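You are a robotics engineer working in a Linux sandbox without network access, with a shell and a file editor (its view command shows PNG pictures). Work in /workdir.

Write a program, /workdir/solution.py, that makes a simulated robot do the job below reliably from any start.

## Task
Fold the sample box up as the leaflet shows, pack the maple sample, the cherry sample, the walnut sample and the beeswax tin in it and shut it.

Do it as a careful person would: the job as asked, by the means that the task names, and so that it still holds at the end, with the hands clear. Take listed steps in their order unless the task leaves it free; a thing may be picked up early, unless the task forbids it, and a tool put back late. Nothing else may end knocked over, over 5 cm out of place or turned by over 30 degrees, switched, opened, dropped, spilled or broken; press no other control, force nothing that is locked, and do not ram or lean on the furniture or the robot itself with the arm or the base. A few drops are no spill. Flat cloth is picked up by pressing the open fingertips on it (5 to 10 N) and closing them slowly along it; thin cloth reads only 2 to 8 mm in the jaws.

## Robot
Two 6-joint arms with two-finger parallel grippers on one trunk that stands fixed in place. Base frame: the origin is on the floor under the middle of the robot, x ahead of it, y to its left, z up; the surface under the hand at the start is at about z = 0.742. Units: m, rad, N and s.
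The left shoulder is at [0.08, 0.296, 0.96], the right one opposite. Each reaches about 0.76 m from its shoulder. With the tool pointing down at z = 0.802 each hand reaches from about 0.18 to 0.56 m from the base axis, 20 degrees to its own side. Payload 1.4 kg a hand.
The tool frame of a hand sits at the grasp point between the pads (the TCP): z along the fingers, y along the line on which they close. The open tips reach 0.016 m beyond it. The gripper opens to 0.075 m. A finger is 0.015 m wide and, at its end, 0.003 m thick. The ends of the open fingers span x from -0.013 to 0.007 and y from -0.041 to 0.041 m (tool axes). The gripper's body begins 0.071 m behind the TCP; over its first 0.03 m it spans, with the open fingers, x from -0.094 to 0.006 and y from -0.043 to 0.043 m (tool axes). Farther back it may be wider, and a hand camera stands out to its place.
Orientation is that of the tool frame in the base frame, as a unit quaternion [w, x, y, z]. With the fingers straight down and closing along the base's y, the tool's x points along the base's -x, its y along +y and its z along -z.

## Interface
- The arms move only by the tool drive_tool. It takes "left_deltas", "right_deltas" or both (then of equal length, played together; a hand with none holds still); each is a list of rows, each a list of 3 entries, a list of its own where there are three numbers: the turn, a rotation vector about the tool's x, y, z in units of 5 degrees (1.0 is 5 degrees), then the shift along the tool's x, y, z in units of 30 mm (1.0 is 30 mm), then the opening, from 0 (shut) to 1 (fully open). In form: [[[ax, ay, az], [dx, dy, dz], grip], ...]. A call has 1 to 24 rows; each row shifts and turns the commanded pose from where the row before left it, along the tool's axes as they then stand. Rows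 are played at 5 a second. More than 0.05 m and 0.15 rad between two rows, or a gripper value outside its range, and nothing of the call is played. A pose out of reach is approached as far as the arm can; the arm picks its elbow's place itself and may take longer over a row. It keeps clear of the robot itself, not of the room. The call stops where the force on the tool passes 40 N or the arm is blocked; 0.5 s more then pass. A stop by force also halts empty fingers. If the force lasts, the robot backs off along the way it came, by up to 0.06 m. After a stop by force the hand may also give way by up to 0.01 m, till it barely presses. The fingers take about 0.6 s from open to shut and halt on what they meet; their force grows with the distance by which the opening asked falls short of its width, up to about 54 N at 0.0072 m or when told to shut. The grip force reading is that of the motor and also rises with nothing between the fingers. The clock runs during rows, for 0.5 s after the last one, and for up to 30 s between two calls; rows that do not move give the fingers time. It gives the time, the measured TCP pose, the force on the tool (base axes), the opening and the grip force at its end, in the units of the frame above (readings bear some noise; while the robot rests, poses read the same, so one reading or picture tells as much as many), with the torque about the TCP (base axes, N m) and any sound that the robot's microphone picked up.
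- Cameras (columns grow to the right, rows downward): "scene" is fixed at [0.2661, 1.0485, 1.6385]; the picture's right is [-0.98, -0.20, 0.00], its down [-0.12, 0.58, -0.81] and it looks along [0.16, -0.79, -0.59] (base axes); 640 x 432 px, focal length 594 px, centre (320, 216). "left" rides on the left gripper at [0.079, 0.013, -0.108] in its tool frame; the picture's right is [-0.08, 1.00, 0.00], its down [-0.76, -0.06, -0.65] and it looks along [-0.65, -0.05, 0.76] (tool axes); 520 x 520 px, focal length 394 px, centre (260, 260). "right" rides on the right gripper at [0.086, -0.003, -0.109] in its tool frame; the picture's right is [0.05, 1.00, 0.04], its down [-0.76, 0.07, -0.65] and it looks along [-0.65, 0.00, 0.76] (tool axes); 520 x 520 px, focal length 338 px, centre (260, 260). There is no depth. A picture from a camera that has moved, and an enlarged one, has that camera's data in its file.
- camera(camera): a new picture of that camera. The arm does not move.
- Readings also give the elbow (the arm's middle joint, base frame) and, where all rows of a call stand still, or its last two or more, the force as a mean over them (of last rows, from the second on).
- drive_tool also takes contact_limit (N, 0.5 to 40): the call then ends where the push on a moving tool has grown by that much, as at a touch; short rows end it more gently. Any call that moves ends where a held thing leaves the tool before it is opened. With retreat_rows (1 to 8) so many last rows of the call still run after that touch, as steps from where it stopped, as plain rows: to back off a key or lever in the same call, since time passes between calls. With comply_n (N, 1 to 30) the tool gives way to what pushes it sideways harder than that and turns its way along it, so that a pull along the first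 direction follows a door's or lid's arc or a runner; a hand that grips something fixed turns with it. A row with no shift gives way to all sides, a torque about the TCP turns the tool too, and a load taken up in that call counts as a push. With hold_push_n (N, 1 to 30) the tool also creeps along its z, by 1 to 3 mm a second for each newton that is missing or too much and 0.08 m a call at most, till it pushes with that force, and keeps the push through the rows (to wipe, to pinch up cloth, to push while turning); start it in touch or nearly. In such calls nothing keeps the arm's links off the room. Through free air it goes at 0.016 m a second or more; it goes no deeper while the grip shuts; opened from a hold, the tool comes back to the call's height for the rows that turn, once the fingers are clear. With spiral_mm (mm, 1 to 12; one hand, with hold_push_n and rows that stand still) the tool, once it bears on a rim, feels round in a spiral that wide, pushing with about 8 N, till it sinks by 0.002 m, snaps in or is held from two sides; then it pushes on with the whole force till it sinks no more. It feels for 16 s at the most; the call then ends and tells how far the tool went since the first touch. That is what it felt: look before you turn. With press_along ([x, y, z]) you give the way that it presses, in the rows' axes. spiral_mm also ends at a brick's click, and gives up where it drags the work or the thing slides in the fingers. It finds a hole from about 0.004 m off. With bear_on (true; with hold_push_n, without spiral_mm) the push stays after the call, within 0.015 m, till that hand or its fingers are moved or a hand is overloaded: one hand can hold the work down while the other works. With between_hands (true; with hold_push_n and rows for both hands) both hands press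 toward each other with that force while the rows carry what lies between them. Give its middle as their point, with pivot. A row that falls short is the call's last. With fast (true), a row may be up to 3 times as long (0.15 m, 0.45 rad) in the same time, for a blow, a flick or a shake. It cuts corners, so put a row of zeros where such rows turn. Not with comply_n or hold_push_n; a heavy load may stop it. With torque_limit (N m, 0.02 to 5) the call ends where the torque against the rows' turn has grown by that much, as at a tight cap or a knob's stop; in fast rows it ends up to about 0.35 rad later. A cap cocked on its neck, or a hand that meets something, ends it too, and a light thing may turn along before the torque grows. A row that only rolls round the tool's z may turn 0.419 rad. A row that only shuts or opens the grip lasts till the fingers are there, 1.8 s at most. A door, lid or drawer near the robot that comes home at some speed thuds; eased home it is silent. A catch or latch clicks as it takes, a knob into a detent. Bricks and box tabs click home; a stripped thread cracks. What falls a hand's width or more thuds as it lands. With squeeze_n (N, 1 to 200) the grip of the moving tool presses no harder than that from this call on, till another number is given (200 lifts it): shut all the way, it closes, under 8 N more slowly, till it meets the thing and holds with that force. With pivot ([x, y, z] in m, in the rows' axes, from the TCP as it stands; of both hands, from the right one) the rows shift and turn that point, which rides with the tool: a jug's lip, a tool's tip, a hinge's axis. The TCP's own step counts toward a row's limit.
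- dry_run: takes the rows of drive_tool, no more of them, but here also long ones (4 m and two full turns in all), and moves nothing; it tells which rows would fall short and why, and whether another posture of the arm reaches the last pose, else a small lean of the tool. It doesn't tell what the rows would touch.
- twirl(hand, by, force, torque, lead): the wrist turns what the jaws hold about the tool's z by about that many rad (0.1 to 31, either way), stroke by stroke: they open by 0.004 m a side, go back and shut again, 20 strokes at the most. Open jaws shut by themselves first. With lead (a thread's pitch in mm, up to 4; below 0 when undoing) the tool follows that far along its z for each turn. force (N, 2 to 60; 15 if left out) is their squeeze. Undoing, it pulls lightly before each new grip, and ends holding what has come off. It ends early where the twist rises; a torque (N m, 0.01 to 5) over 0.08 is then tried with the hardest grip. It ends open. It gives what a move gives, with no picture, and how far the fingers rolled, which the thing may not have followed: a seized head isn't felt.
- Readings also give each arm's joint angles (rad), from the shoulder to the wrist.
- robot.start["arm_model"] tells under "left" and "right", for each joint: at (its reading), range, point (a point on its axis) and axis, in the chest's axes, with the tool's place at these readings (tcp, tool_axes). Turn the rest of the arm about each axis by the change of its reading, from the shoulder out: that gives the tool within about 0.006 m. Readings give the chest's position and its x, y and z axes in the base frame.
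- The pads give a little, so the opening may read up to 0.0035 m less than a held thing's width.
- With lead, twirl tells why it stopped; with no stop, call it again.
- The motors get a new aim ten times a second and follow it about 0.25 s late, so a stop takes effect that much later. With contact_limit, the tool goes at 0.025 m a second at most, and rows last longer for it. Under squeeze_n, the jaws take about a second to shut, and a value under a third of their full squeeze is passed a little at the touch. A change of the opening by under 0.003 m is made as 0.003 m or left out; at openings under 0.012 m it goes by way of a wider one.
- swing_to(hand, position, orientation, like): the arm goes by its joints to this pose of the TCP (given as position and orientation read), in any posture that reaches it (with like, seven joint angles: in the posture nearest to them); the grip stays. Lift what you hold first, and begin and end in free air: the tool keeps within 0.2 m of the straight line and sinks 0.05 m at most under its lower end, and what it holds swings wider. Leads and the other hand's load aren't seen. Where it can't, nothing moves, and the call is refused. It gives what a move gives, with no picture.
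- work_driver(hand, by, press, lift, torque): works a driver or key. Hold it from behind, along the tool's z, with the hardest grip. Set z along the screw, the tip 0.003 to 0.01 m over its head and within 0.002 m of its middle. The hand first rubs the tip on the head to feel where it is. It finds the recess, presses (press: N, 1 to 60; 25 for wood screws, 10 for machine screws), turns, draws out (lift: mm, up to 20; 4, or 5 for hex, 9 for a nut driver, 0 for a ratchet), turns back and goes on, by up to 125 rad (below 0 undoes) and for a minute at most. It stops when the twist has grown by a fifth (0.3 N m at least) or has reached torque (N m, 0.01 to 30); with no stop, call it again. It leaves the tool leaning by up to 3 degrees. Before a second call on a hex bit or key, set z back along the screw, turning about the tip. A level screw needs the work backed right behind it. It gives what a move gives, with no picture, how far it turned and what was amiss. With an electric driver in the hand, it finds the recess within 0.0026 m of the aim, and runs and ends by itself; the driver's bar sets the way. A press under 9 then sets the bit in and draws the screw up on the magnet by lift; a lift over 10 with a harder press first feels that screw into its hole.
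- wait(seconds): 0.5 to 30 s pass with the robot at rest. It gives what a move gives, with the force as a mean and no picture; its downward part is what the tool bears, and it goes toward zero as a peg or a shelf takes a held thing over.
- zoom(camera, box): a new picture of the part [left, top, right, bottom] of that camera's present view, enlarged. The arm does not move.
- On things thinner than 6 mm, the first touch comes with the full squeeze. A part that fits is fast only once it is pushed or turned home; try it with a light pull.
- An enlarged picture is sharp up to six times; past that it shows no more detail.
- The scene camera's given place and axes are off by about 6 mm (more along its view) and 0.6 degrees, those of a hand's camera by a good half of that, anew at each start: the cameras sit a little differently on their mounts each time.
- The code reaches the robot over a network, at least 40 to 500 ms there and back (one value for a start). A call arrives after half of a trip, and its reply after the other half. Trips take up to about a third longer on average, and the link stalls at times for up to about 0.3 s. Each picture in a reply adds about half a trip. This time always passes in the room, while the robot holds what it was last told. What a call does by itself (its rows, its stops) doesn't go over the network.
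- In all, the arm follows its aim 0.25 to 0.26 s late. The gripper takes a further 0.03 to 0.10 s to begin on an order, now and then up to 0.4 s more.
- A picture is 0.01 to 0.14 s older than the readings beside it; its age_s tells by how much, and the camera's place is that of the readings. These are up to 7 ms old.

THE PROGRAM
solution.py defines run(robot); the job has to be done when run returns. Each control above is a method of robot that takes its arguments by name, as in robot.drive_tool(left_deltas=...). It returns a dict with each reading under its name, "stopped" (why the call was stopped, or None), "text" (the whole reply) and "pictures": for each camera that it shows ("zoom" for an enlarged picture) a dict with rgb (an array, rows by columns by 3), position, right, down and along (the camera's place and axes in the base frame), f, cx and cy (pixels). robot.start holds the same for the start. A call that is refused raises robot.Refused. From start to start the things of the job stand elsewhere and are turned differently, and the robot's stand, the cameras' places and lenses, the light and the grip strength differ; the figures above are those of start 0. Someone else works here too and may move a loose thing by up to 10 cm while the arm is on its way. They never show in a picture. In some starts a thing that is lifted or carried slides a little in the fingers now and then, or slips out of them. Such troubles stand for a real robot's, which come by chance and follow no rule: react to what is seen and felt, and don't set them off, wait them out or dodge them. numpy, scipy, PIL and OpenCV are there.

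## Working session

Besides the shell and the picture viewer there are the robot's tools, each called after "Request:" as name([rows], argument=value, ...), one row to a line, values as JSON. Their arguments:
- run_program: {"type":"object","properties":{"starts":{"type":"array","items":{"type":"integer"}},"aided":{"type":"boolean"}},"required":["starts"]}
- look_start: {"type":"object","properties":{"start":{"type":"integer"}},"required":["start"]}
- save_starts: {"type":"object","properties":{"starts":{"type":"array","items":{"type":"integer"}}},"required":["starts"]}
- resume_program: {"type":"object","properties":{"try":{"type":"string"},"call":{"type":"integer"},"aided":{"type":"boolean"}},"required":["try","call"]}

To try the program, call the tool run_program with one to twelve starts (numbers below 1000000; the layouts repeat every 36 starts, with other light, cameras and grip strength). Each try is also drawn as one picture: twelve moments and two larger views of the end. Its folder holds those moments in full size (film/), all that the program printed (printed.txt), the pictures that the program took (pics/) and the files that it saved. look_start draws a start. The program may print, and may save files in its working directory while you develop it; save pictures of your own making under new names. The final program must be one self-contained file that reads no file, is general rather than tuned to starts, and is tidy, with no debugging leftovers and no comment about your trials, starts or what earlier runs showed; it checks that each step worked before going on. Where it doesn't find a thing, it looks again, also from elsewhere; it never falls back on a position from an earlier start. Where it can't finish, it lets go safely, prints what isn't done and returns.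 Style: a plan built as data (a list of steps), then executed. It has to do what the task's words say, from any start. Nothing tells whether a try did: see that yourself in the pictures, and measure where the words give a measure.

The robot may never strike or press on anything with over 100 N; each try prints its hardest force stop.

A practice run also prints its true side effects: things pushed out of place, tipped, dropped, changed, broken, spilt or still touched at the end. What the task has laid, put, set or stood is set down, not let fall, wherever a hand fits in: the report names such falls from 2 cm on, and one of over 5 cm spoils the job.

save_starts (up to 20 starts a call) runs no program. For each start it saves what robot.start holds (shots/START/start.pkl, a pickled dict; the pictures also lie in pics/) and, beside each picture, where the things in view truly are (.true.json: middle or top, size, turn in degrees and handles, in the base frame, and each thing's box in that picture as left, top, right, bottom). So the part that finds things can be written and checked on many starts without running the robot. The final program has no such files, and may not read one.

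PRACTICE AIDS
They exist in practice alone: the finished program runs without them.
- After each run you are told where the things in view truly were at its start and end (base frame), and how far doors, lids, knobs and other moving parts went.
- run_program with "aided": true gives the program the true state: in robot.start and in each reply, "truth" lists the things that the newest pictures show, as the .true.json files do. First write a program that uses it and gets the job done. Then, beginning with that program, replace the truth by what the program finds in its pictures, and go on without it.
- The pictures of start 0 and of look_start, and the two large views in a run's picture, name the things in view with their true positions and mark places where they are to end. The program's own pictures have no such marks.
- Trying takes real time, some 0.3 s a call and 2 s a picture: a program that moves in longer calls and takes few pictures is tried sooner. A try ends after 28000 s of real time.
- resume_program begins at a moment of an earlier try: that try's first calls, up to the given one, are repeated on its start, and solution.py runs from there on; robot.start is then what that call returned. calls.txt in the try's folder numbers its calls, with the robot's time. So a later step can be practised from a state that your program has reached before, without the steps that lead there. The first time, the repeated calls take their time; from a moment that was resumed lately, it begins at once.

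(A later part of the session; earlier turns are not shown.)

```bash
cd /workdir && cat src/fold.py
```

```text
# ---------------------------------------------------------------- folding

ROLLED = ("front wall", "wall top", "inner wall")
# Where the base lies for the work: how far toward the front's hand, least distance from the robot,
# and how much table there has to be round some points of its middle line, given by how far they lie toward the lid.
STATIONS = {"first": (0.07, 0.44, 0.19, (-0.03, 0.17)), "front": (0.07, 0.395, 0.09, (-0.03, 0.17)),
            "back": (-0.01, 0.395, 0.09, (-0.11, 0.09)), "wing": (-0.01, 0.395, 0.132, (0.2, 0.23))}
# Angles of back wall and lid as both are lifted by their free edge.
RISING = ((0, 0), (1, 1), (4, 4), (11, 10), (19, 15), (32, 16), (48, 16), (64, 16), (79, 16), (90, 17))
CLOSING = {"back wall": (12, 98), "lid": (5, 95), "flap": (20, 100)}
STAND_OFF = pose(None, (0.03, 0, -0.06))


def springback(angle):
    """By how many degrees a crease opens again after it was bent that far."""
    return min(angle, 0.42 * angle + 6)


def corner_drop(R):
    """How far the middle of a leaning fingertip stands above its lower corner."""
    return 0.005 * abs(R[2, 0]) * EZ


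class Crease:
    """A panel's crease, at the spot where a finger works it."""

    DEPTH, BEHIND = 0.014, 0.012

    def __init__(self, carton, name, spot=(0, 0)):
        panel, T = carton.panels[name], carton.place
        self.name, self.width = name, np.ptp(panel.corners @ panel.axis)
        self.length = max(np.max((carton.panels[other].corners - panel.crease) @ panel.out) for other in carton.carried_by(name))
        self.span, self.radius = self.length + self.BEHIND, self.length - self.DEPTH
        self.out, self.axis = T[:3, :3] @ panel.out, T[:3, :3] @ panel.axis
        self.origin = apply(T, panel.crease)
        self.origin += self.axis * (self.axis @ (carton.at(*spot, 0) - self.origin))

    def radial(self, angle):
        return cosd(angle) * self.out + sind(angle) * EZ

    def normal(self, angle):
        return self.radial(angle + 90)

    def finger(self, R, gap):
        """The tip of the outer finger's pad in the tool frame."""
        return TIP + np.sign(R[:, 1] @ self.out) * gap / 2 * EY

    def straddles(self):
        """(Cost, orientation) of a hand whose jaws close across the crease."""
        for side, lean in itertools.product((1, -1), range(-40, 41, 10)):
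            yield lean ** 2 / 30, turn(self.out, lean) @ tool_axes(-EZ, side * self.axis)

    def above(self, R):
        return tip_at(R, self.origin + 0.02 * self.out + 0.08 * EZ)

    def pinched(self, R, roll):
        """The pose with the inner fingertip on the card just behind the crease and the outer one at the panel's edge."""
        point = self.origin - self.BEHIND * self.out + CARD / 2 * EZ + corner_drop(R)
        return tip_at(turn(self.axis, roll) @ R, point, self.finger(R, -self.span))

    def pinching(self, R, roll, opening=None, push=4, press=23):
        return Goal(self.pinched(R, roll), -press * EZ - push * self.out, self.finger(R, -self.span), opening, 2)

    def pushed(self, angle, moment=0.0):
        """Where the tip of a finger is that holds the panel at an angle, and the force that it needs."""
        face = self.origin - CARD / 2 * self.normal(angle)
        if angle > 90:
            return face + self.radius * self.radial(angle), moment / self.radius * (self.normal(angle) - 0.25 * self.radial(angle))
        way, depth = self.normal(max(angle, 80)), min(self.DEPTH, self.length * sind(angle))
        return face + self.length * self.radial(angle) - depth * EZ, moment / self.length * way / (way @ self.normal(angle))

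    def stages(self, R, start, peak):
        """Poses that a hand passes as it pushes the panel from one angle to another."""
        return [self.above(R)] + [tip_at(R, self.pushed(angle)[0] + outside * self.out, self.finger(R, gap))
                                  for angle, gap, outside in ((start, 0.066, 0.008), (min(80, peak), 0.035, 0), (peak, 0.035, 0))]

    def held_at(self, point):
        """The angle at which the panel is held by a finger with its tip at this point, and the tip's distance from the crease."""
        run, rise = (point - self.origin) @ self.out, (point - self.origin) @ EZ
        radius = max(np.hypot(run, rise), CARD)
        if run > CARD / 2:
            return np.degrees(np.arccos(min(1, (run - CARD / 2) / self.length))), radius
        return np.degrees(np.arctan2(-run, rise) + np.arcsin(CARD / 2 / radius)) + 90, radius


class Job(Bench):
    stiffness = 0.026

    def hand(self, role):
        """The hand at the box's "front" or the one at its "lid"."""
        return HANDS[(role == "lid") == (self.carton.near > 0)]

    def lies_at(self, target, within):
        middle = pose(None, (0, 0.07, 0))
        miss = difference(self.carton.place @ middle, target @ middle)
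        print('   station miss', miss[:2]*1000, np.degrees(miss[5:])) #D
        return np.linalg.norm(miss[:2]) < within and abs(miss[5]) < 4 * within

    def slide(self, station):
        """Drags the flat blank to a station with the fingertips of both hands."""
        carton, rig, target, middle = self.carton, self.rig, self.workplace(station), pose(None, (0, 0.07, 0))
        for _ in range(4):
            if self.lies_at(target, 0.015):
                return
            motions = [blend(carton.place @ middle, target @ middle, share) @ inverse(carton.place @ middle)
                       for share in np.linspace(0, 1.08, 7)]
            ways = {}
            for hand in HANDS:
                self.park(hand)
                self.set_gap(hand, 0)
            for role, lidwards in (("front", (-60, -105)), ("lid", (200, 260, 305))):
                hand, options = self.hand(role), []
                for nearer, lidward in itertools.product((0, 65), lidwards):
                    track = [apply(motion, carton.at(nearer, lidward, 1.5)) for motion in motions]
                    points = (track[0] + 0.03 * EZ, *track[::3], track[-1] + 0.06 * EZ)
                    options += [Option(2 * cost + nearer / 30, [tip_at(R, point) for point in points], (R, track))
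                                for cost, R in self.leanings(hand, track[3], 30) if self.tabletop.room(np.array(track)) > 0.015]
                option = self.choose(hand, options, still=2)
                self.travel(hand, option.postures[0])
                R, track = option.detail
                pull = 5 * (track[-1] - track[0]) / max(0.008, np.linalg.norm(track[-1] - track[0]))
                ways[hand] = [Goal(option.poses[1], -11 * EZ, TIP)] + [Goal(tip_at(R, p), pull - 11 * EZ, TIP) for p in track[1:]]
            rig.move({hand: [Goal(way[0].pose)] + way for hand, way in ways.items()}, speed=0.03)
            for _ in range(3):
                lags = {hand: (apply(way[-1].pose, TIP) - apply(rig.tool(hand), TIP)) * (1, 1, 0) for hand, way in ways.items()}
                print('    lags', [l*1000 for l in lags.values()]) #D
                if np.abs(list(lags.values())).max() < 0.005:
                    break
                rig.move({hand: Goal(pose(None, np.clip(lag, -0.02, 0.02)) @ rig.aim(hand), rig.arms[hand].load[:3], TIP)
                          for hand, lag in lags.items()}, speed=0.03)
            stand = {hand: rig.tool(hand) for hand in HANDS}
            rig.move({hand: [Goal(T, -7 * EZ, TIP), Goal(T), Goal(raised(T, 0.05), rows=3)] for hand, T in stand.items()})
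            carton.place = target.copy()
            self.inspect(self.hand("front"), 0.12)
        raise Failure("the blank doesn't slide to its place")

    def haul(self, station, handles, within=0.012):
        """Draws the box to a station by one of its walls."""
        hand, rig, carton, target = self.hand("front"), self.rig, self.carton, self.workplace(station)
        for _ in range(3):
            if self.lies_at(target, within):
                return
            motion = target @ inverse(carton.place)
            options = [Option(cost, [withdrawn(T), T, motion @ T, withdrawn(motion @ T)]) for cost, T in self.clasps(handles)]
            self.free_hands()
            self.park(other_hand(hand))
            option = self.choose(hand, options, 0.03, but=carton.carried_by(*handles), still=2)
            self.approach(hand, option, 0.034)
            T = self.clasp(hand, option, 0, 40)
            goal = Goal(target @ inverse(carton.place) @ T)
            rig.move({hand: goal}, speed=0.06, rest=1)
            self.settle(hand, goal, 0.003)
            self.let_go(hand)
            carton.place = target.copy()
            self.inspect(hand)
        raise Failure("the box doesn't come to its place")

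    def prise(self, name, firsts, seconds, least=13):
        """Starts the first panel: one hand springs its edge off the table in a pinch, so that the other gets a deeper bite."""
        rig, carton, starter, finisher = self.rig, self.carton, self.hand("lid"), self.hand("front")
        if carton.angles[name] >= least:
            return

        def options(spots, roll):
            for cost, *spot in spots:
                crease = Crease(carton, name, spot)
                yield from (Option(cost + more, [crease.above(R), crease.pinched(R, -5), crease.pinched(R, roll)], (R, spot))
                            for more, R in crease.straddles() if R[2, 0] < (0.4 if roll > 10 else 1))

        self.free_hands()
        second, first = self.team(self.feasible(finisher, options(seconds, 34), 0.07, press=22),
                                  self.feasible(starter, options(firsts, 6), 0.063, press=22))
        self.approach(starter, first, 0.063)
        self.approach(finisher, second, 0.07, joining=True)
        self.recheck(*HANDS)
        self.unsure = {name: (0, 50)}
        (R, start), (S, finish) = ((option.detail[0], Crease(carton, name, option.detail[1])) for option in (first, second))
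        push = self.feel_edge(starter, R, start)
        rig.move({starter: [start.pinching(R, -4.5, push=push, press=10), start.pinching(R, -3.5)]})
        s1(self, starter, start.finger(R, start.span), 'pressed'); print(angles(rig.robot)) #D
        self.bite(starter, R, start, -3.5, start.span - 0.0032)
        rig.move({starter: [start.pinching(R, roll) for roll in (0, 3, 6)]})
        print('     sprung', rig.gap(starter), rig.reply[starter+'_gripper_force'], angles(rig.robot)) #D
        finish.origin += finish.out * (finish.out @ (start.origin - finish.origin))
        rig.move({finisher: [Goal(raised(finish.pinched(S, -1), 0.02)), Goal(finish.pinched(S, -1)), finish.pinching(S, -1, push=0)]}, speed=0.06)
        s1(self, finisher, finish.finger(S, -rig.gap(finisher)), 'pressed'); print(angles(rig.robot)) #D
        self.bite(finisher, S, finish, -1, finish.span)
        peek(self, finisher, 'bitten') #D
        rig.move({starter: start.pinching(R, 6, 0.072, 0), finisher: finish.pinching(S, 0)})
        self.let_go(starter, 0.08)
        print('     alone', rig.gap(finisher), rig.reply[finisher+'_gripper_force'], angles(rig.robot)) #D
        tighter = rig.arms[finisher].grip * 0.075 - 0.0032
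        rig.move({finisher: [finish.pinching(S, roll, tighter if roll > 17 else None) for roll in range(2, 35, 4)]})
        print('     peak', rig.gap(finisher), rig.reply[finisher+'_gripper_force'], angles(rig.robot)); s1(self, finisher, finish.finger(S, -rig.gap(finisher))) #D
        rig.move({finisher: [*(finish.pinching(S, roll) for roll in (26, 18, 12)), finish.pinching(S, 9, 0.072, 0)]})
        self.let_go(finisher, 0.08)
        self.watch(*HANDS, reach=0.03)
        if carton.angles[name] < least:
            raise Failure(f"the {name} doesn't come off the table")

    def feel_edge(self, hand, R, crease):
        """Sets the outer fingertip on the table and slides it in till it shoves a flat panel's edge. Gives the push that this took."""
        rig, tip, tipped, push = self.rig, crease.finger(R, crease.span), turn(crease.axis, -6) @ R, 1.5
        edge = crease.pushed(0)[0] + corner_drop(R)
        over = Goal(tip_at(tipped, edge + 0.008 * (crease.out + EZ), tip))
        rig.move({hand: over}, speed=0.08)
        self.settle(hand, over, 0.002)
        for step in (0.008, 0.003, 0.003, 0.003, 0.003):
            rig.move({hand: Goal(raised(rig.aim(hand), -step))}, speed=0.04, rest=2)
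            s1(self, hand, tip, 'touch') #D
            if rig.push(hand, tip)[2] < -1.8:
                break
        inside = vec(*(edge - 0.005 * crease.out)[:2], apply(rig.tool(hand), tip)[2])
        for _ in range(8):
            rig.move({hand: Goal(tip_at(tipped, inside, tip), -2 * EZ - push * crease.out, tip, rows=2)}, speed=0.02, rest=1)
            s1(self, hand, tip, 'edge %.1f' % push) #D
            if (apply(rig.tool(hand), tip) - inside) @ crease.out < 0.0015:
                break
            push += 0.6
        crease.origin += (np.eye(3) - np.outer(crease.axis, crease.axis)) @ (apply(rig.tool(hand), tip) - edge)
        return push

    def bite(self, hand, R, crease, roll, gap):
        """Closes the jaws of a pinching hand step by step, till they squeeze the panel."""
        for closer in np.arange(3) * 0.0032:
            self.rig.move({hand: crease.pinching(R, roll, gap - closer)}, rest=1)
            print('     bite', self.rig.gap(hand), self.rig.reply[hand+'_gripper_force'], angles(self.rig.robot)) #D
            if self.rig.reply[hand + "_gripper_force"] > 9:
                return

    def lever(self, role, name, pins, handles, tilt, lags=(0,), least=12):
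        """Starts a flat panel's crease: one hand pins the panel to the table, the other tilts the box up by a wall."""
        hand, rig, carton = self.hand(role), self.rig, self.carton
        crease, risen, options = Crease(carton, name), copy.copy(carton), []
        if carton.angles[name] >= least:
            return

        def tilted(T, angle, lag=0.0):
            """A pose that goes along with the box, but for a share of the turn, by which the wall bends or swivels in the jaws."""
            pivot = T[:3, 3] if abs(T[:3, 1] @ crease.axis) > 0.7 else apply(withdrawn(T, -0.028), TIP)
            return about(crease.origin, turn(crease.axis, -angle)) @ about(pivot, turn(crease.axis, lag * angle)) @ T

        for (cost, T), lag in itertools.product(self.clasps(handles), lags):
            options.append(Option(cost + 40 * lag, [withdrawn(T), T, tilted(T, tilt / 2, lag), tilted(T, tilt, lag)], lag))
        risen.place = tilted(carton.place, tilt)
        self.free_hands()
        lifters = self.feasible(hand, options, 0.03, but=carton.carried_by(*handles))
        option = self.hold(other_hand(hand), pins, lifters, 27, risen.blocks(but=carton.carried_by(name)))
        lag, rest = option.detail, tilt - springback(tilt)
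        print('    lag', lag) #D
        self.approach(hand, option, 0.034, joining=True)
        T, crease = self.clasp(hand, option, 0, 10 if lag else 30), Crease(carton, name)
        self.unsure = {name: (0, 45)}
        rig.move({hand: [Goal(tilted(T, angle, lag), 1.5 * EZ) for angle in np.linspace(0, tilt, 6)[1:]]}, speed=0.06, rest=1)
< truncated lines 257-284 >
...and); peek(self, tag='lever') #D
        rig.move({hand: [Goal(lifted(T, angle)) for angle in np.linspace(tilt, rest, 4)]}, speed=0.1, rest=1)
        self.let_go(hand)
        carton.angles[name] = rest
        self.watch(hand)
        if carton.angles[name] < least:
            raise Failure(f"the {name} stays flat")

    def sweep(self, hand, R, crease, peak):
        """Pushes a raised panel over to an angle with the pad of one finger, and eases it back."""
        rig, start = self.rig, self.carton.angles[crease.name]
        wide, lift = max(0.035, crease.length * cosd(start) + 0.019), corner_drop(R)

        def goal(angle, share=1.0, extra=0.0):
            gap = np.interp(angle, (start, max(80, start + 1)), (wide, 0.035))
            point, force = crease.pushed(angle, self.stiffness * crease.width * springback(max(angle, 90)))
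            tip, force = crease.finger(R, gap), force * np.interp(angle - start, (0, 25), (0.8, 1.05 if angle <= 90 else 0.95))
            return Goal(tip_at(R, point + lift, tip), share * force + extra * unit(force), tip, gap)

        first = goal(start, 0)
        beside = pose(None, 0.008 * crease.out) @ first.pose
        rig.move({hand: [Goal(withdrawn(beside, 0.035), opening=first.opening), Goal(beside), first]}, speed=0.06)
        angle, extra = start, 0.0
        if start < 60:
            rig.move({hand: [goal(angle) for angle in (start, *np.linspace(start, 60, 7))]}, speed=0.02)
            angle = 60
            s1(self, hand, crease.finger(R, rig.gap(hand)), '60') #D
        for _ in range(18):
            aim = min(angle + 10, peak)
            rig.move({hand: goal(aim, min(1, (aim - start) / springback(aim)), extra)}, speed=0.02)
            before, (angle, radius) = angle, crease.held_at(apply(rig.tool(hand), crease.finger(R, rig.gap(hand))) - lift)
            print('     ~ %.0f is %.0f r %.0f' % (aim, angle, 1000 * radius), 'ff', dirn(self, rig.arms[hand].load[:3]), 'push', dirn(self, rig.push(hand, crease.finger(R, 0.035))), true_angle(self, crease.name)) #D
            if angle > min(peak - 1.5, 165) or radius > crease.length + 0.003:
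                break
            crease.radius = crease.length - np.clip(crease.length - radius + 0.002, 0.01, crease.DEPTH)
            extra = np.clip(extra + np.interp(angle, (100, 140), (0.08, 0.4)) * max(aim + 3 - angle, -3), -2, 0 if before <= 80 < angle else 16)
        if peak > 165:
            angle = peak
            rig.move({hand: goal(peak, 1, 12)}, speed=0.02, rest=3)
        peek(self, hand, 'peak') #D
        rest = angle - springback(angle)
        back = [goal(step, max(0, 0.7 * (step - rest) / (angle - rest))) for step in np.linspace(angle, rest - 12, 8)]
        rig.move({hand: back + [Goal(withdrawn(back[-1].pose, 0.045)), Goal(crease.above(R))]}, speed=0.05, rest=1)
        self.carton.angles[crease.name] = rest

    def nudge(self, hand, R, crease, angle):
        """Pushes a panel that leans in too far back to an angle, with the inner finger."""
        def goal(angle, depth=0.008):
            point = crease.origin + crease.length * crease.radial(angle) - CARD / 2 * crease.out - depth * EZ
            return Goal(tip_at(R, point, crease.finger(R, -0.035)))

        clear = self.carton.angles[crease.name] + 12
        self.rig.move({hand: [goal(clear, -0.02), goal(clear), goal(angle)]}, speed=0.04, rest=1)
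        self.settle(hand, goal(angle))
        self.rig.move({hand: [goal(clear), goal(clear, -0.02), Goal(crease.above(R))]}, speed=0.05, rest=1)

    def fold(self, role, name, spots, holds, peak, least, most=180):
        """Folds a panel over to a peak angle, at one of the spots, so that it stays between two angles."""
        hand, carton, options = self.hand(role), self.carton, []
        if least <= carton.angles[name] <= most:
            return
        for cost, *spot in spots:
            crease = Crease(carton, name, spot)
            options += [Option(cost + more, crease.stages(R, carton.angles[name], peak), (R, spot)) for more, R in crease.straddles()]
        self.free_hands()
        option = self.hold(other_hand(hand), holds, self.feasible(hand, options, 0.06, carton.carried_by(name), press=22, pressing=-1))
        (R, spot), aim = option.detail, (least + most) / 2
        self.travel(hand, option.postures[0])
        self.recheck(hand)
        for _ in range(4):
            self.unsure = {name: (0, 120), **{ear: (-55, 5) for ear in carton.carried_by(name)[1:]}}
            if carton.angles[name] < least:
                self.sweep(hand, R, Crease(carton, name, spot), peak)
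                self.watch(hand)
            else:
                self.set_gap(hand, 0.035)
                self.nudge(hand, R, Crease(carton, name, spot), aim)
                self.watch(hand)
                aim += (least + most) / 2 - carton.angles[name]
            if least <= carton.angles[name] <= most:
                return
        raise Failure(f"the {name} doesn't stay up")

    def on_ear(self, name, angle, facing, lean):
        """The pose of a hand that has an ear between its jaws."""
        ear = self.carton.panels[name]
        up = self.carton.panels[ear.parent].out
        R = turn(ear.axis, max(0, -angle)) @ tool_axes(-up, facing * ear.out) @ turn(EY, lean)
        return (self.carton.frames({name: angle, ear.parent: 92})[name]
                @ tip_at(R, ear.crease + (0.041 + 0.003 * facing) * ear.out + 0.045 * up, vec(-0.007, 0, -0.002)))

    def tuck(self, role, name, holds, peak=160, least=75):
        """Twists an ear inward between the jaws, so far that it stays at about a right angle."""
        hand, rig, carton = self.hand(role), self.rig, self.carton
        side, start, options = carton.panels[name].parent, carton.angles[name], []
        if start >= least:
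            return
        for facing, first, last in itertools.product((1, -1), range(-30, 31, 15), range(-30, 31, 15)):
            def grasp(angle, facing=facing, leans=(first, last)):
                return self.on_ear(name, angle, facing, np.interp(angle, (0, 150), leans))
            poses = [raised(grasp(start), 0.05)] + [grasp(angle) for angle in np.linspace(start, peak + 3, 5)] + [raised(grasp(85), 0.05)]
            options.append(Option((abs(first) + abs(last) + abs(first - last)) / 4, poses, grasp))
        self.free_hands()
        workers = self.feasible(hand, options, 0.026, but=[name, side])
        option = self.hold(other_hand(hand), holds, workers)
        grasp = option.detail
        self.set_gap(hand, 0.04)
        self.travel(hand, option.postures[0])
        self.recheck(hand)
        for _ in range(3):
            self.unsure = {side: (55, 100), name: (-45, 130)}
            first, start, rest = grasp(carton.angles[name]), max(carton.angles[name], 0), peak - 4 - springback(peak)
            rig.move({hand: [Goal(raised(first, 0.04)), Goal(first), Goal(grasp(start), opening=0.02), Goal(grasp(start), opening=0.005, rows=3)]}, speed=0.06)
            rig.move({hand: [Goal(grasp(angle)) for angle in np.linspace(start, peak, 12)]}, speed=0.04, rest=1)
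            s1(self, hand); print('      ', np.degrees(difference(rig.aim(hand), rig.tool(hand))[3:]), angles(rig.robot)) #D
            rig.move({hand: [Goal(grasp(angle), opening=gap) for angle, gap in np.linspace((peak - 5, 0.013), (rest, 0.03), 6)]
                      + [Goal(raised(grasp(rest), 0.05))]}, speed=0.06, rest=1)
            carton.angles[name] = rest
            self.watch(hand)
            if carton.angles[name] >= least:
                return
            peak = min(peak + least + 8 - carton.angles[name], 170)
        raise Failure(f"the {name} doesn't stay in")

    def nip(self, name, handles, peak=165, least=86):
        """Pushes an ear of a locked side round with one finger, and nips it against that side so that it stays square."""
        hand, rig, carton = self.hand("lid"), self.rig, self.carton
        side = Crease(carton, carton.panels[name].parent, (0, 78))
        if carton.angles[name] >= least:
            return

        def goal(R, angle, nipped=None):
            inward = nipped or 0.038 * sind(angle)
            gap = max(0, inward + (0.003 if nipped else 0.014))
            point = side.origin - inward * side.out + carton.way(0, 0.038 * cosd(angle), 0.047)
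            return Goal(tip_at(R, point, side.finger(R, -gap) - (0.005, 0, 0.015)), opening=gap)

        def first(R):
            return goal(R, carton.angles[name] - 35).pose

        options = [Option(cost, [raised(first(R), 0.04), first(R), goal(R, 90).pose, goal(R, 165).pose, raised(goal(R, 60).pose, 0.05)], R)
                   for cost, R in side.straddles() if abs(R[2, 0]) < 0.4]
        self.free_hands()
        option = self.hold_by(other_hand(hand), handles, self.feasible(hand, options, 0.052, but=[name, side.name]))
        R = option.detail
        self.approach(hand, option, goal(R, carton.angles[name] - 35).opening, joining=True)
        self.recheck(hand)
        for _ in range(3):
            self.unsure, side = {name: (-45, 130)}, Crease(carton, side.name, (0, 78))
            way = [goal(R, angle) for angle in np.linspace(carton.angles[name] - 35, 100, 7)]
            closing = [goal(R, *stage) for stage in ((115, 0.036), (135, 0.027), (165, 0.05 * sind(peak)))]
            rig.move({hand: [Goal(raised(first(R), 0.04)), *way, *closing]}, speed=0.05, rest=3)
            s1(self, hand); print('      ', angles(rig.robot)); peek(self, hand, 'nip') #D
            rig.move({hand: [*closing[1::-1], goal(R, 90), goal(R, 60), Goal(raised(goal(R, 60).pose, 0.05))]}, speed=0.05, rest=1)
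            carton.angles[name] = peak - springback(peak)
            self.watch(hand)
            if carton.angles[name] >= least:
                return
            peak = min(peak + 4, 173)
        raise Failure(f"the {name} doesn't stay in")

    def rolling(self, R, angles, gap):
        """The goal for the leading finger that holds the front wall, its top and the inner wall at these angles."""
        carton, depth, total = self.carton, 0.019, sum(angles)
        frames, inward = carton.frames(dict(zip(ROLLED, angles))), carton.way(0, 1, 0)
        T = frames["inner wall"]
        contact = apply(T, (0, -0.1873 + depth * np.interp(total, (100, 120), (0, 1)), -CARD / 2))
        tip = contact - np.interp(total, (100, 120), (1, 0)) * (min(depth, contact[2] - self.table) * EZ + 0.27 * depth * inward) - 0.003 * inward
        force = np.interp(angles[0], (15, 60), (3.8, 2.6)) * inward + np.interp(angles[0], (0, 30, 85), (1, 0, -1.5)) * EZ
        point = TIP + np.sign(R[:, 1] @ inward) * gap / 2 * EY
        return Goal(tip_at(R, tip + corner_drop(R), point), force, point, gap)

    def roll_front(self, holds):
        hand, rig, carton = self.hand("front"), self.rig, self.carton
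        crease = Crease(carton, "wall top")
        if carton.locked:
            return
        options = [Option(cost, [crease.above(R), *(self.rolling(R, angles, 0.045).pose
                                                    for angles in ((0, 15, 0), (45, 40, 5), (90, 60, 10), (90, 90, 80)))], R)
                   for cost, R in crease.straddles()]
        self.free_hands()
        option = self.hold(other_hand(hand), holds, self.feasible(hand, options, 0.066, but=ROLLED))
        R = option.detail
        self.travel(hand, option.postures[0])
        self.recheck(hand)
        self.unsure = dict(zip(ROLLED, ((0, 91), (0, 100), (0, 110))))
        self.roll(hand, R)
        self.check_roll(hand)

    def check_roll(self, hand):
        """Takes the front wall for locked if both tabs were heard to click, or else if it is seen to stay."""
        carton, braced = self.carton, ("near side", "far side", "near front ear", "far front ear")
        carton.angles.update(zip((*ROLLED, *braced), (89.5, 81, 98.5, *[89.5] * 4)))
        if self.rig.clicks < 2:
            self.watch(hand)
            if carton.angles["front wall"] < 85 or sum(carton.angles[name] for name in ROLLED) < 262:
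                raise Failure("the front wall doesn't stay rolled")
        carton.locked, self.unsure = {*ROLLED, *braced}, {}
        self.watch(hand)

    def roll(self, hand, R):
        """Pushes the front wall up by the inner wall's edge, and goes on over the ears and down."""
        rig, carton, inward = self.rig, self.carton, self.carton.way(0, 1, 0)

        def finger(gap):
            return TIP + np.sign(R[:, 1] @ inward) * gap / 2 * EY

        def reached():
            return carton.measure(apply(rig.tool(hand), finger(rig.gap(hand))) - corner_drop(R))[1:]

        def goal(lidward, up, push, press, gap=0.066):
            point = carton.at(0, lidward, up) + corner_drop(R)
            return Goal(tip_at(R, point, finger(gap)), push * inward - press * EZ, finger(gap), gap)

        def tell(tag): print('    ', tag, reached(), 'g%.1f' % (rig.gap(hand) * 1000), dirn(self, rig.push(hand, finger(rig.gap(hand)))), angles(rig.robot)) #D
        start = vec(*(carton.angles[name] for name in ROLLED))
        first = pose(None, carton.way(0, -0.007, 0)) @ self.rolling(R, start, 0.012).pose
        rig.move({hand: [Goal(raised(first, 0.03), opening=0.012), Goal(first)]}, speed=0.06)
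        top, inner = max(40, start[1] + 12), start[2] + 11
        stages = [(*start, 0.012), (start[0] + 6, start[1] + 12, inner - 5, 0.012), (max(35, start[0] + 10), top, inner, 0.03), (85, top + 10, inner, 0.06)]
        rig.move({hand: [self.rolling(R, values[:3], values[3]) for a, b in zip(stages, stages[1:]) for values in np.linspace(a, b, 5)[1:]]}, speed=0.025)
        tell('up') #D
        for press in (8, 8, 12, 15):
            for g in (goal(-51, 64, 1.5, 3.5), goal(-48, 54, 1.5, 5), goal(-48, 42, 1.5, press)):
                rig.move({hand: g}, speed=0.025)
                tell('') #D
            if reached()[1] < 46:
                break
            rig.move({hand: goal(-54, 72, 2, 2)}, speed=0.025)
            tell('ease') #D
        rig.move({hand: [goal(-50, 38, 0, 6, 0.04), goal(-57, 30, 0, 5, 0.027), goal(-57, 10, 0, 4, 0.027)]}, speed=0.025)
        tell('down') #D
        rig.clicks = 0
        shut = goal(-73, 14, 2, 0, 0.01)
        shut.opening = 0
        rig.move({hand: shut}, speed=0.025, rest=5, squeeze_n=40)
        rig.move({hand: shut}, rest=3, squeeze_n=200)
        tell('shut') #D
        T = rig.tool(hand)
        tilted = about(apply(T, TIP), turn(np.cross(EZ, inward), 9)) @ T
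        rig.move({hand: [Goal(T, -18 * EZ), Goal(tilted, -18 * EZ, rows=5), Goal(T, rows=5), Goal(T, opening=0.035, rows=3),
                         Goal(raised(T, 0.055))]}, speed=0.06)
        self.set_gap(hand, 0)
        top = tip_at(R, carton.at(0, -75, 54))
        rig.move({hand: [Goal(top), Goal(top, -27 * EZ, TIP), Goal(top, -27 * EZ, TIP, rows=2), Goal(top), Goal(raised(top, 0.05))]}, speed=0.06)
        tell('locked %d' % rig.clicks) #D
```

```bash
cd /workdir && sed -n 255,290p src/fold.py; echo ------; cat src/job.py
```

```text
        self.unsure = {name: (0, 45)}
        rig.move({hand: [Goal(tilted(T, angle, lag), 1.5 * EZ) for angle in np.linspace(0, tilt, 6)[1:]]}, speed=0.06, rest=1)
        s1(self, hand) #D
        peek(self, tag='lever') #D
        rig.move({hand: [Goal(tilted(T, angle, lag)) for angle in np.linspace(tilt, rest, 4)]}, speed=0.08)
        self.let_go(other_hand(hand), 0.08)
        rig.move({hand: [Goal(tilted(T, angle, lag)) for angle in np.linspace(rest, 0, 4)]}, speed=0.06, rest=1)
        self.let_go(hand)
        self.watch(*HANDS)
        if carton.angles[name] < least:
            raise Failure(f"the {name} stays flat")

    def hoist(self, name, holds, handles, tilt, least=10):
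        """Starts a flat panel's crease: one hand holds the base down, the other lifts the lid by a standing panel."""
        hand, rig, carton = self.hand("lid"), self.rig, self.carton
        if carton.angles[name] >= least:
            return

        def lifted(T, angle):
            crease = Crease(carton, name)
            return about(crease.origin, turn(crease.axis, angle - carton.angles[name])) @ T

        options = [Option(cost, [withdrawn(T), T, lifted(T, tilt / 2), lifted(T, tilt)]) for cost, T in self.clasps(handles)]
        self.free_hands()
        option = self.hold(other_hand(hand), holds, self.feasible(hand, options, 0.03, but=list(handles)), 15)
        self.approach(hand, option, 0.034, joining=True)
        T, rest = self.clasp(hand, option, 0, 30), tilt - springback(tilt)
        self.unsure = {name: (0, 45), "lid": (-10, 25)}
        rig.move({hand: [Goal(lifted(T, angle), EZ) for angle in np.linspace(carton.angles[name], tilt, 6)]}, speed=0.1, rest=1)
        s1(self, hand); peek(self, tag='lever') #D
        rig.move({hand: [Goal(lifted(T, angle)) for angle in np.linspace(tilt, rest, 4)]}, speed=0.1, rest=1)
        self.let_go(hand)
        carton.angles[name] = rest
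        self.watch(hand)
        if carton.angles[name] < least:
            raise Failure(f"the {name} stays flat")
------


# ---------------------------------------------------------------- moving and looking

TIP = vec(-0.001, 0, 0.0165)
USUAL_POSTURE = vec(0.5, 0.5, 1.4, 1, 1.57, 0)
PARKED = vec(-0.3, -0.7, 2.2, 1.2, 1.57, 0)
OVERVIEW = [vec(1.2, -0.4, 1.8, 1.3, 2.1, -1.8), vec(0.8, -0.4, 1.4, 1.3, 1.4, -1.7), vec(0.4, 0.1, 1.0, 1.3, 1.9, -1.9),
            vec(0.3, -0.1, 1.4, 1.4, 2.2, -1.9), vec(-0.2, -0.5, 1.9, 1.3, 2.2, -1.7)]


def tip_at(R, point, tip=TIP):
    return pose(R, point - R @ tip)


def lowest(R):
    """The part of the shut fingertips that meets a level surface first."""
    return TIP - vec(0.005, 0.003, 0) * np.tanh(15 * R[2, :3])


def raised(T, height):
    return pose(None, height * EZ) @ T


def withdrawn(T, height=0.055):
    """A hand's pose, raised along what stands between its jaws."""
    return pose(None, height * unit(EZ - T[:3, 1] * T[2, 1])) @ T


def borne_out(tally, names):
    """The share of these panels' edges that was found where it was looked for."""
    return np.divide(*sum((tally[name] for name in names), vec(3, 3)))


class Option:
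    """A way for a hand to do something: what speaks against it, the poses that it passes, and any detail."""

    def __init__(self, cost, poses, detail=None):
        self.cost, self.poses, self.detail = cost, poses, detail
        self.postures = self.balls = None

    def __lt__(self, other):
        return self.cost < other.cost


class Bench:
    """What is known of the workplace, and how the arms get about in it."""

    def __init__(self, robot):
        self.rig = Rig(robot)
        self.table = 0.742
        self.tabletop = Block(np.eye(4), (0.6, -0.5, 0), (1, 0.4, 1.1))
        self.carton, self.unsure = None, {}
        self.items, self.packed, self.carried, self.grasp = {}, {}, None, None
        self.clasping = set()
        self.setbacks, self.random = 0, np.random.default_rng(2)

    def low_things(self, but=()):
        """The table and what lies on it, but for some panels or items."""
        return ([floor(self.table)] + (self.carton.blocks(but=but) if self.carton else [])
                + [item.block() for name, item in self.items.items() if name not in (*but, *self.packed, self.carried)])

    def travel(self, hand, q, extra=()):
        arm = self.rig.arms[hand]
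        self.rig.anchor(hand)
        if np.abs(arm.aim - q).max() < 1e-3:
            return
        obstacles = TRUNK + [self.tabletop] + self.low_things() + [Balls(self.rig.balls(other_hand(hand)))] + list(extra)
        way = find_way(arm, q, self.rig.gap(hand), obstacles)
        if way is None:
            raise Failure(f"the {hand} arm finds no free way")
        self.rig.swing(hand, way)

    def park(self, hand):
        self.let_go(hand)
        self.travel(hand, PARKED)

    def postures(self, hand, poses):
        """Motor angles for a series of poses; None if one is out of reach."""
        arm, found = self.rig.arms[hand], [USUAL_POSTURE]
        for T in poses:
            if np.linalg.norm(apply(T, (-0.044, 0, -0.166)) - arm.chain.points[0] - 0.04 * EZ) > 0.62:
                return None
            q, miss = arm.solve(T, found[-1])
            if miss > 5e-4:
                return None
            found.append(q)
        return found[1:]

    def feasible(self, hand, options, gap=0.0, but=(), avoid=(), fingers=6, still=99, press=0, pressing=1, also=()):
        """Yields the options that are in reach and leave room, the best first, with their postures and the space they take."""
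        arm, options, ready = self.rig.arms[hand], list(options), []
        high, low = TRUNK + [self.tabletop], self.low_things(but) + list(also)
        for option in options:
            option.cost += self.random.uniform(0, 12 * self.setbacks)
        for option in sorted(options):
            while ready and ready[0].cost <= option.cost:
                yield heapq.heappop(ready)
            option.postures, spaces, room = self.postures(hand, option.poses), [], 1.0
            for k, q in enumerate(option.postures or ()):
                spaces.append(arm_balls(arm, q, gap))
                room = min(room, np.min((q - arm.chain.low) / SAFE_FROM_LOW), np.min((arm.chain.high - q) / SAFE_FROM_HIGH),
                           *((thing.clearance(spaces[k]) - 0.008) / 0.025 for thing in high),
                           *((thing.clearance(spaces[k]) - 0.012) / 0.04 for thing in avoid),
                           *(thing.clearance(spaces[k][fingers:]) / 0.012 for thing in (low if k < still else low[:1])))
            if spaces and room > 0 and press:
                spaces.append(arm_balls(arm, arm.beyond(option.postures[pressing], Goal(option.poses[pressing], -press * EZ, TIP).load), gap))
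                room = min(room, *((thing.clearance(spaces[-1]) - 0.008) / 0.025 for thing in [*TRUNK, *avoid]))
            if spaces and room > 0:
                option.cost += 40 * (1 - room) + 70 * max(0, 1.1 - min(q[2] for q in option.postures))
                option.balls = np.vstack(spaces)
                option.room = room #D
                heapq.heappush(ready, option)
        yield from sorted(ready)

    def choose(self, hand, options, *limits, **more):
        for option in self.feasible(hand, options, *limits, **more):
            tell(self, hand, option) #D
            return option
        raise Failure(f"the {hand} hand has no room")

    def team(self, workers, holders):
        """The best pair of a working and a holding hand's options that keep clear of each other."""
        workers, best = list(itertools.islice(workers, 30)), (np.inf, None)
        for holder in holders if workers else ():
            if holder.cost + workers[0].cost >= best[0]:
                break
            for worker in itertools.takewhile(lambda worker: holder.cost + worker.cost < best[0], workers):
                room = min(1, (Balls(worker.balls).clearance(holder.balls) - 0.008) / 0.025)
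                if room > 0:
                    best = min(best, (holder.cost + worker.cost + 40 * (1 - room), (worker, holder)))
        if best[1] is None:
            raise Failure("the hands have no room to work together")
        tell(self, 'work', best[1][0]); tell(self, 'hold', best[1][1], 'apart %.0f total %.0f' % (1000 * Balls(best[1][0].balls).clearance(best[1][1].balls), best[0])) #D
        return best[1]

    def leanings(self, hand, point, most=50):
        """(Cost, orientation) of a hand that points down at a place."""
        home = unit((self.rig.arms[hand].chain.points[0] - point) * (1, 1, 0))
        for lean in range(0, most + 1, 10):
            for aside in (0, -30, 30, -60, 60, -90, 90) if lean else (0,):
                tilt = turn(np.cross(EZ, turn(EZ, aside) @ home), lean)
                for roll in (0, -45, 45, -90, 90):
                    yield lean ** 2 / 30 + abs(aside) / 30 + abs(roll) / 30, tilt @ tool_axes(-EZ, turn(EZ, roll) @ home)

    def approach(self, hand, option, gap, joining=False):
        """Takes a hand to the first pose of an option. Unless it joins the other hand, that one makes way if it must."""
        self.set_gap(hand, gap)
        if not joining and Balls(option.balls).clearance(self.rig.balls(other_hand(hand))) < 0.03:
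            self.park(other_hand(hand))
        self.travel(hand, option.postures[0])

    def hold(self, hand, spots, workers, force=24, also=()):
        """Presses the box to the table at one of the spots (cost, nearer, lidward). Gives the other hand's option that suits it."""
        options = [Option(cost + more, [tip_at(R, self.carton.at(*spot, up), lowest(R)) for up in (30, 1.5, 70)])
                   for cost, *spot in spots if self.tabletop.room(self.carton.at(*spot, 0)[None]) > 0.004
                   for more, R in self.leanings(hand, self.carton.at(*spot, 0), 40)]
        worker, holder = self.team(workers, self.feasible(hand, options, press=force, also=also))
        self.approach(hand, holder, 0)
        T = holder.poses[1]
        self.rig.move({hand: [Goal(raised(T, 0.006)), Goal(raised(T, -0.001), rows=2), Goal(T, -force * EZ, lowest(T))]}, speed=0.06)
        return worker

    def clasps(self, handles):
        """(Cost, pose) of a hand that has a wall between its jaws; handles gives the spots for each wall."""
        carton = self.carton
        for wall, spots in handles.items():
            panel = carton.panels[wall]
            along = carton.place[:3, :3] @ panel.axis
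            slope = carton.frames({wall: np.interp(carton.angles[wall], (40, 75, 180), (52, 75, 180)) - 90})[wall] @ inverse(carton.place)
            for (cost, *spot), side, lean in itertools.product(spots, (1, -1), range(-50, 51, 10)):
                R = turn(np.cross(EZ, along), lean) @ tool_axes(-EZ, side * along)
                yield cost + lean ** 2 / 40, slope @ tip_at(R, carton.at(*spot, 1000 * panel.length - 23))

    def clasp(self, hand, option, force=8, squeeze=25):
        """Takes a wall between the jaws and holds the box down by it."""
        T = self.recheck(hand) @ option.poses[1]
        self.clasping.add(hand)
        self.rig.move({hand: [Goal(withdrawn(T, 0.035)), Goal(T), Goal(T, opening=0), Goal(T, rows=5), Goal(T, -force * EZ, TIP)]},
                      speed=0.06, squeeze_n=squeeze)
        return T

    def hold_by(self, hand, handles, workers):
        """Holds the box by a wall. Gives the other hand's option that suits it."""
        options = [Option(cost, [withdrawn(T), T]) for cost, T in self.clasps(handles)]
        worker, holder = self.team(workers, self.feasible(hand, options, 0.03, but=self.carton.carried_by(*handles), press=8))
        self.approach(hand, holder, 0.034)
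        self.clasp(hand, holder)
        return worker

    def let_go(self, hand, height=0.06):
        """Lifts a hand that presses on the box or clasps it."""
        if hand in self.clasping:
            T = self.rig.tool(hand)
            self.rig.move({hand: [Goal(T, opening=0.034), Goal(T, rows=4), Goal(withdrawn(T, height))]}, squeeze_n=200)
            self.clasping.remove(hand)
        elif self.rig.arms[hand].load.any():
            T = self.rig.aim(hand)
            self.rig.move({hand: [Goal(T), Goal(raised(T, 0.01), rows=2), Goal(raised(T, height))]})

    def free_hands(self):
        for hand in HANDS:
            self.let_go(hand)

    def settle(self, hand, goal, within=0.0012):
        """Brings a hand that has come to rest near a goal closer to it."""
        for _ in range(3):
            lag = goal.pose[:3, 3] - self.rig.tool(hand)[:3, 3]
            if np.linalg.norm(lag) < within:
                break
            further = copy.copy(goal)
            further.pose = pose(None, np.clip(0.8 * lag, -0.006, 0.006)) @ self.rig.aim(hand)
            self.rig.move({hand: further})

    def set_gap(self, hand, gap):
        if abs(self.rig.arms[hand].grip * 0.075 - gap) > 1e-4:
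            self.rig.move({hand: Goal(self.rig.aim(hand), opening=gap)}, rest=2, squeeze_n=200)

    def viewpoint(self, hand, point, toward):
        """Takes a hand to where its camera looks down on a point, from about the given side."""
        arm, options = self.rig.arms[hand], []
        sight = arm.mount[:3, :3] @ unit((0, -0.17, 1))
        for aside in range(-150, 181, 30):
            for lean in (-20, 0, 20):
                for sideways in (0, -20, 20):
                    R = tool_axes(-EZ, turn(EZ, aside) @ toward) @ turn(EY, -lean) @ turn(EX, sideways)
                    for distance in (0.33, 0.39):
                        T = tip_at(R, point, arm.mount[:3, 3] + distance * sight)
                        options.append(Option(abs(aside) / 4 + (lean + 20) / 5 + abs(sideways) / 10 + 30 * distance, [T]))
        avoid = [Balls(self.rig.balls(other_hand(hand))), floor(self.table + 0.02)]
        self.travel(hand, self.choose(hand, options, self.rig.gap(hand), fingers=0, avoid=avoid).postures[0])

    def watch(self, *hands, reach=0.015):
        """Finds the box and the creases in doubt anew, with these hands' cameras and the scene camera."""
        carton, corners = self.carton, self.carton.corners()
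        for hand in hands:
            self.rig.anchor(hand)
        views = [*map(self.rig.look, hands), self.rig.look_scene(np.vstack([corners, corners + 0.05 * EZ]))]
        halfway = {name: np.mean(span) for name, span in self.unsure.items()}
        for reach in [reach] + [wider for wider in (0.048, 0.12) if wider > reach]:
            best, found = 0.52, None
            for guess in ({}, halfway)[:1 + bool(halfway)]:
                trial, looks = copy.copy(carton), [*map(copy.copy, views)]
                trial.angles = {**carton.angles, **guess}
                tally = trial.track(looks, self.unsure, reach)
                report(self, looks, (copy.deepcopy(carton), [view.place for view in views]), self.unsure, reach, tally, trial) #D
                strain = max(np.linalg.norm(np.cross(*(apply(inverse(eye.place), trial.place[:3, 3]) for eye in (view, look))))
                             / np.linalg.norm((view.place - trial.place)[:3, 3]) for view, look in zip(views, looks))
                if (strain < 0.008 and sum(tally.values())[0] > 40 and borne_out(tally, tally) > best
                        and borne_out(tally, carton.carried_by(*self.unsure)) > 0.43):
                    best, found = borne_out(tally, tally), (trial, looks)
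                if best > 0.68:
                    break
            if found:
                carton.place, carton.angles, self.unsure = found[0].place, found[0].angles, {}
                return found[1]
        raise Failure("the box isn't seen where it should be")

    def inspect(self, hand, reach=0.03):
        """Takes both hands off the box and finds it anew from above. Gives the hand's view."""
        self.free_hands()
        self.park(other_hand(hand))
        middle = self.carton.corners().mean(axis=0)
        self.viewpoint(hand, middle, self.rig.arms[hand].chain.points[0] - middle)
        return self.watch(hand, reach=reach)[0]

    def recheck(self, *hands):
        """Makes sure that the box is still about where the hands were sent. Gives the way that it has moved."""
        before = self.carton.place
        self.watch(*hands, reach=0.006)
        if np.linalg.norm(difference(before, self.carton.place) * (1, 1, 0, 0, 0, 0.15)) > 0.02:
            raise Failure("the box has been moved")
        return self.carton.place @ inverse(before)
```

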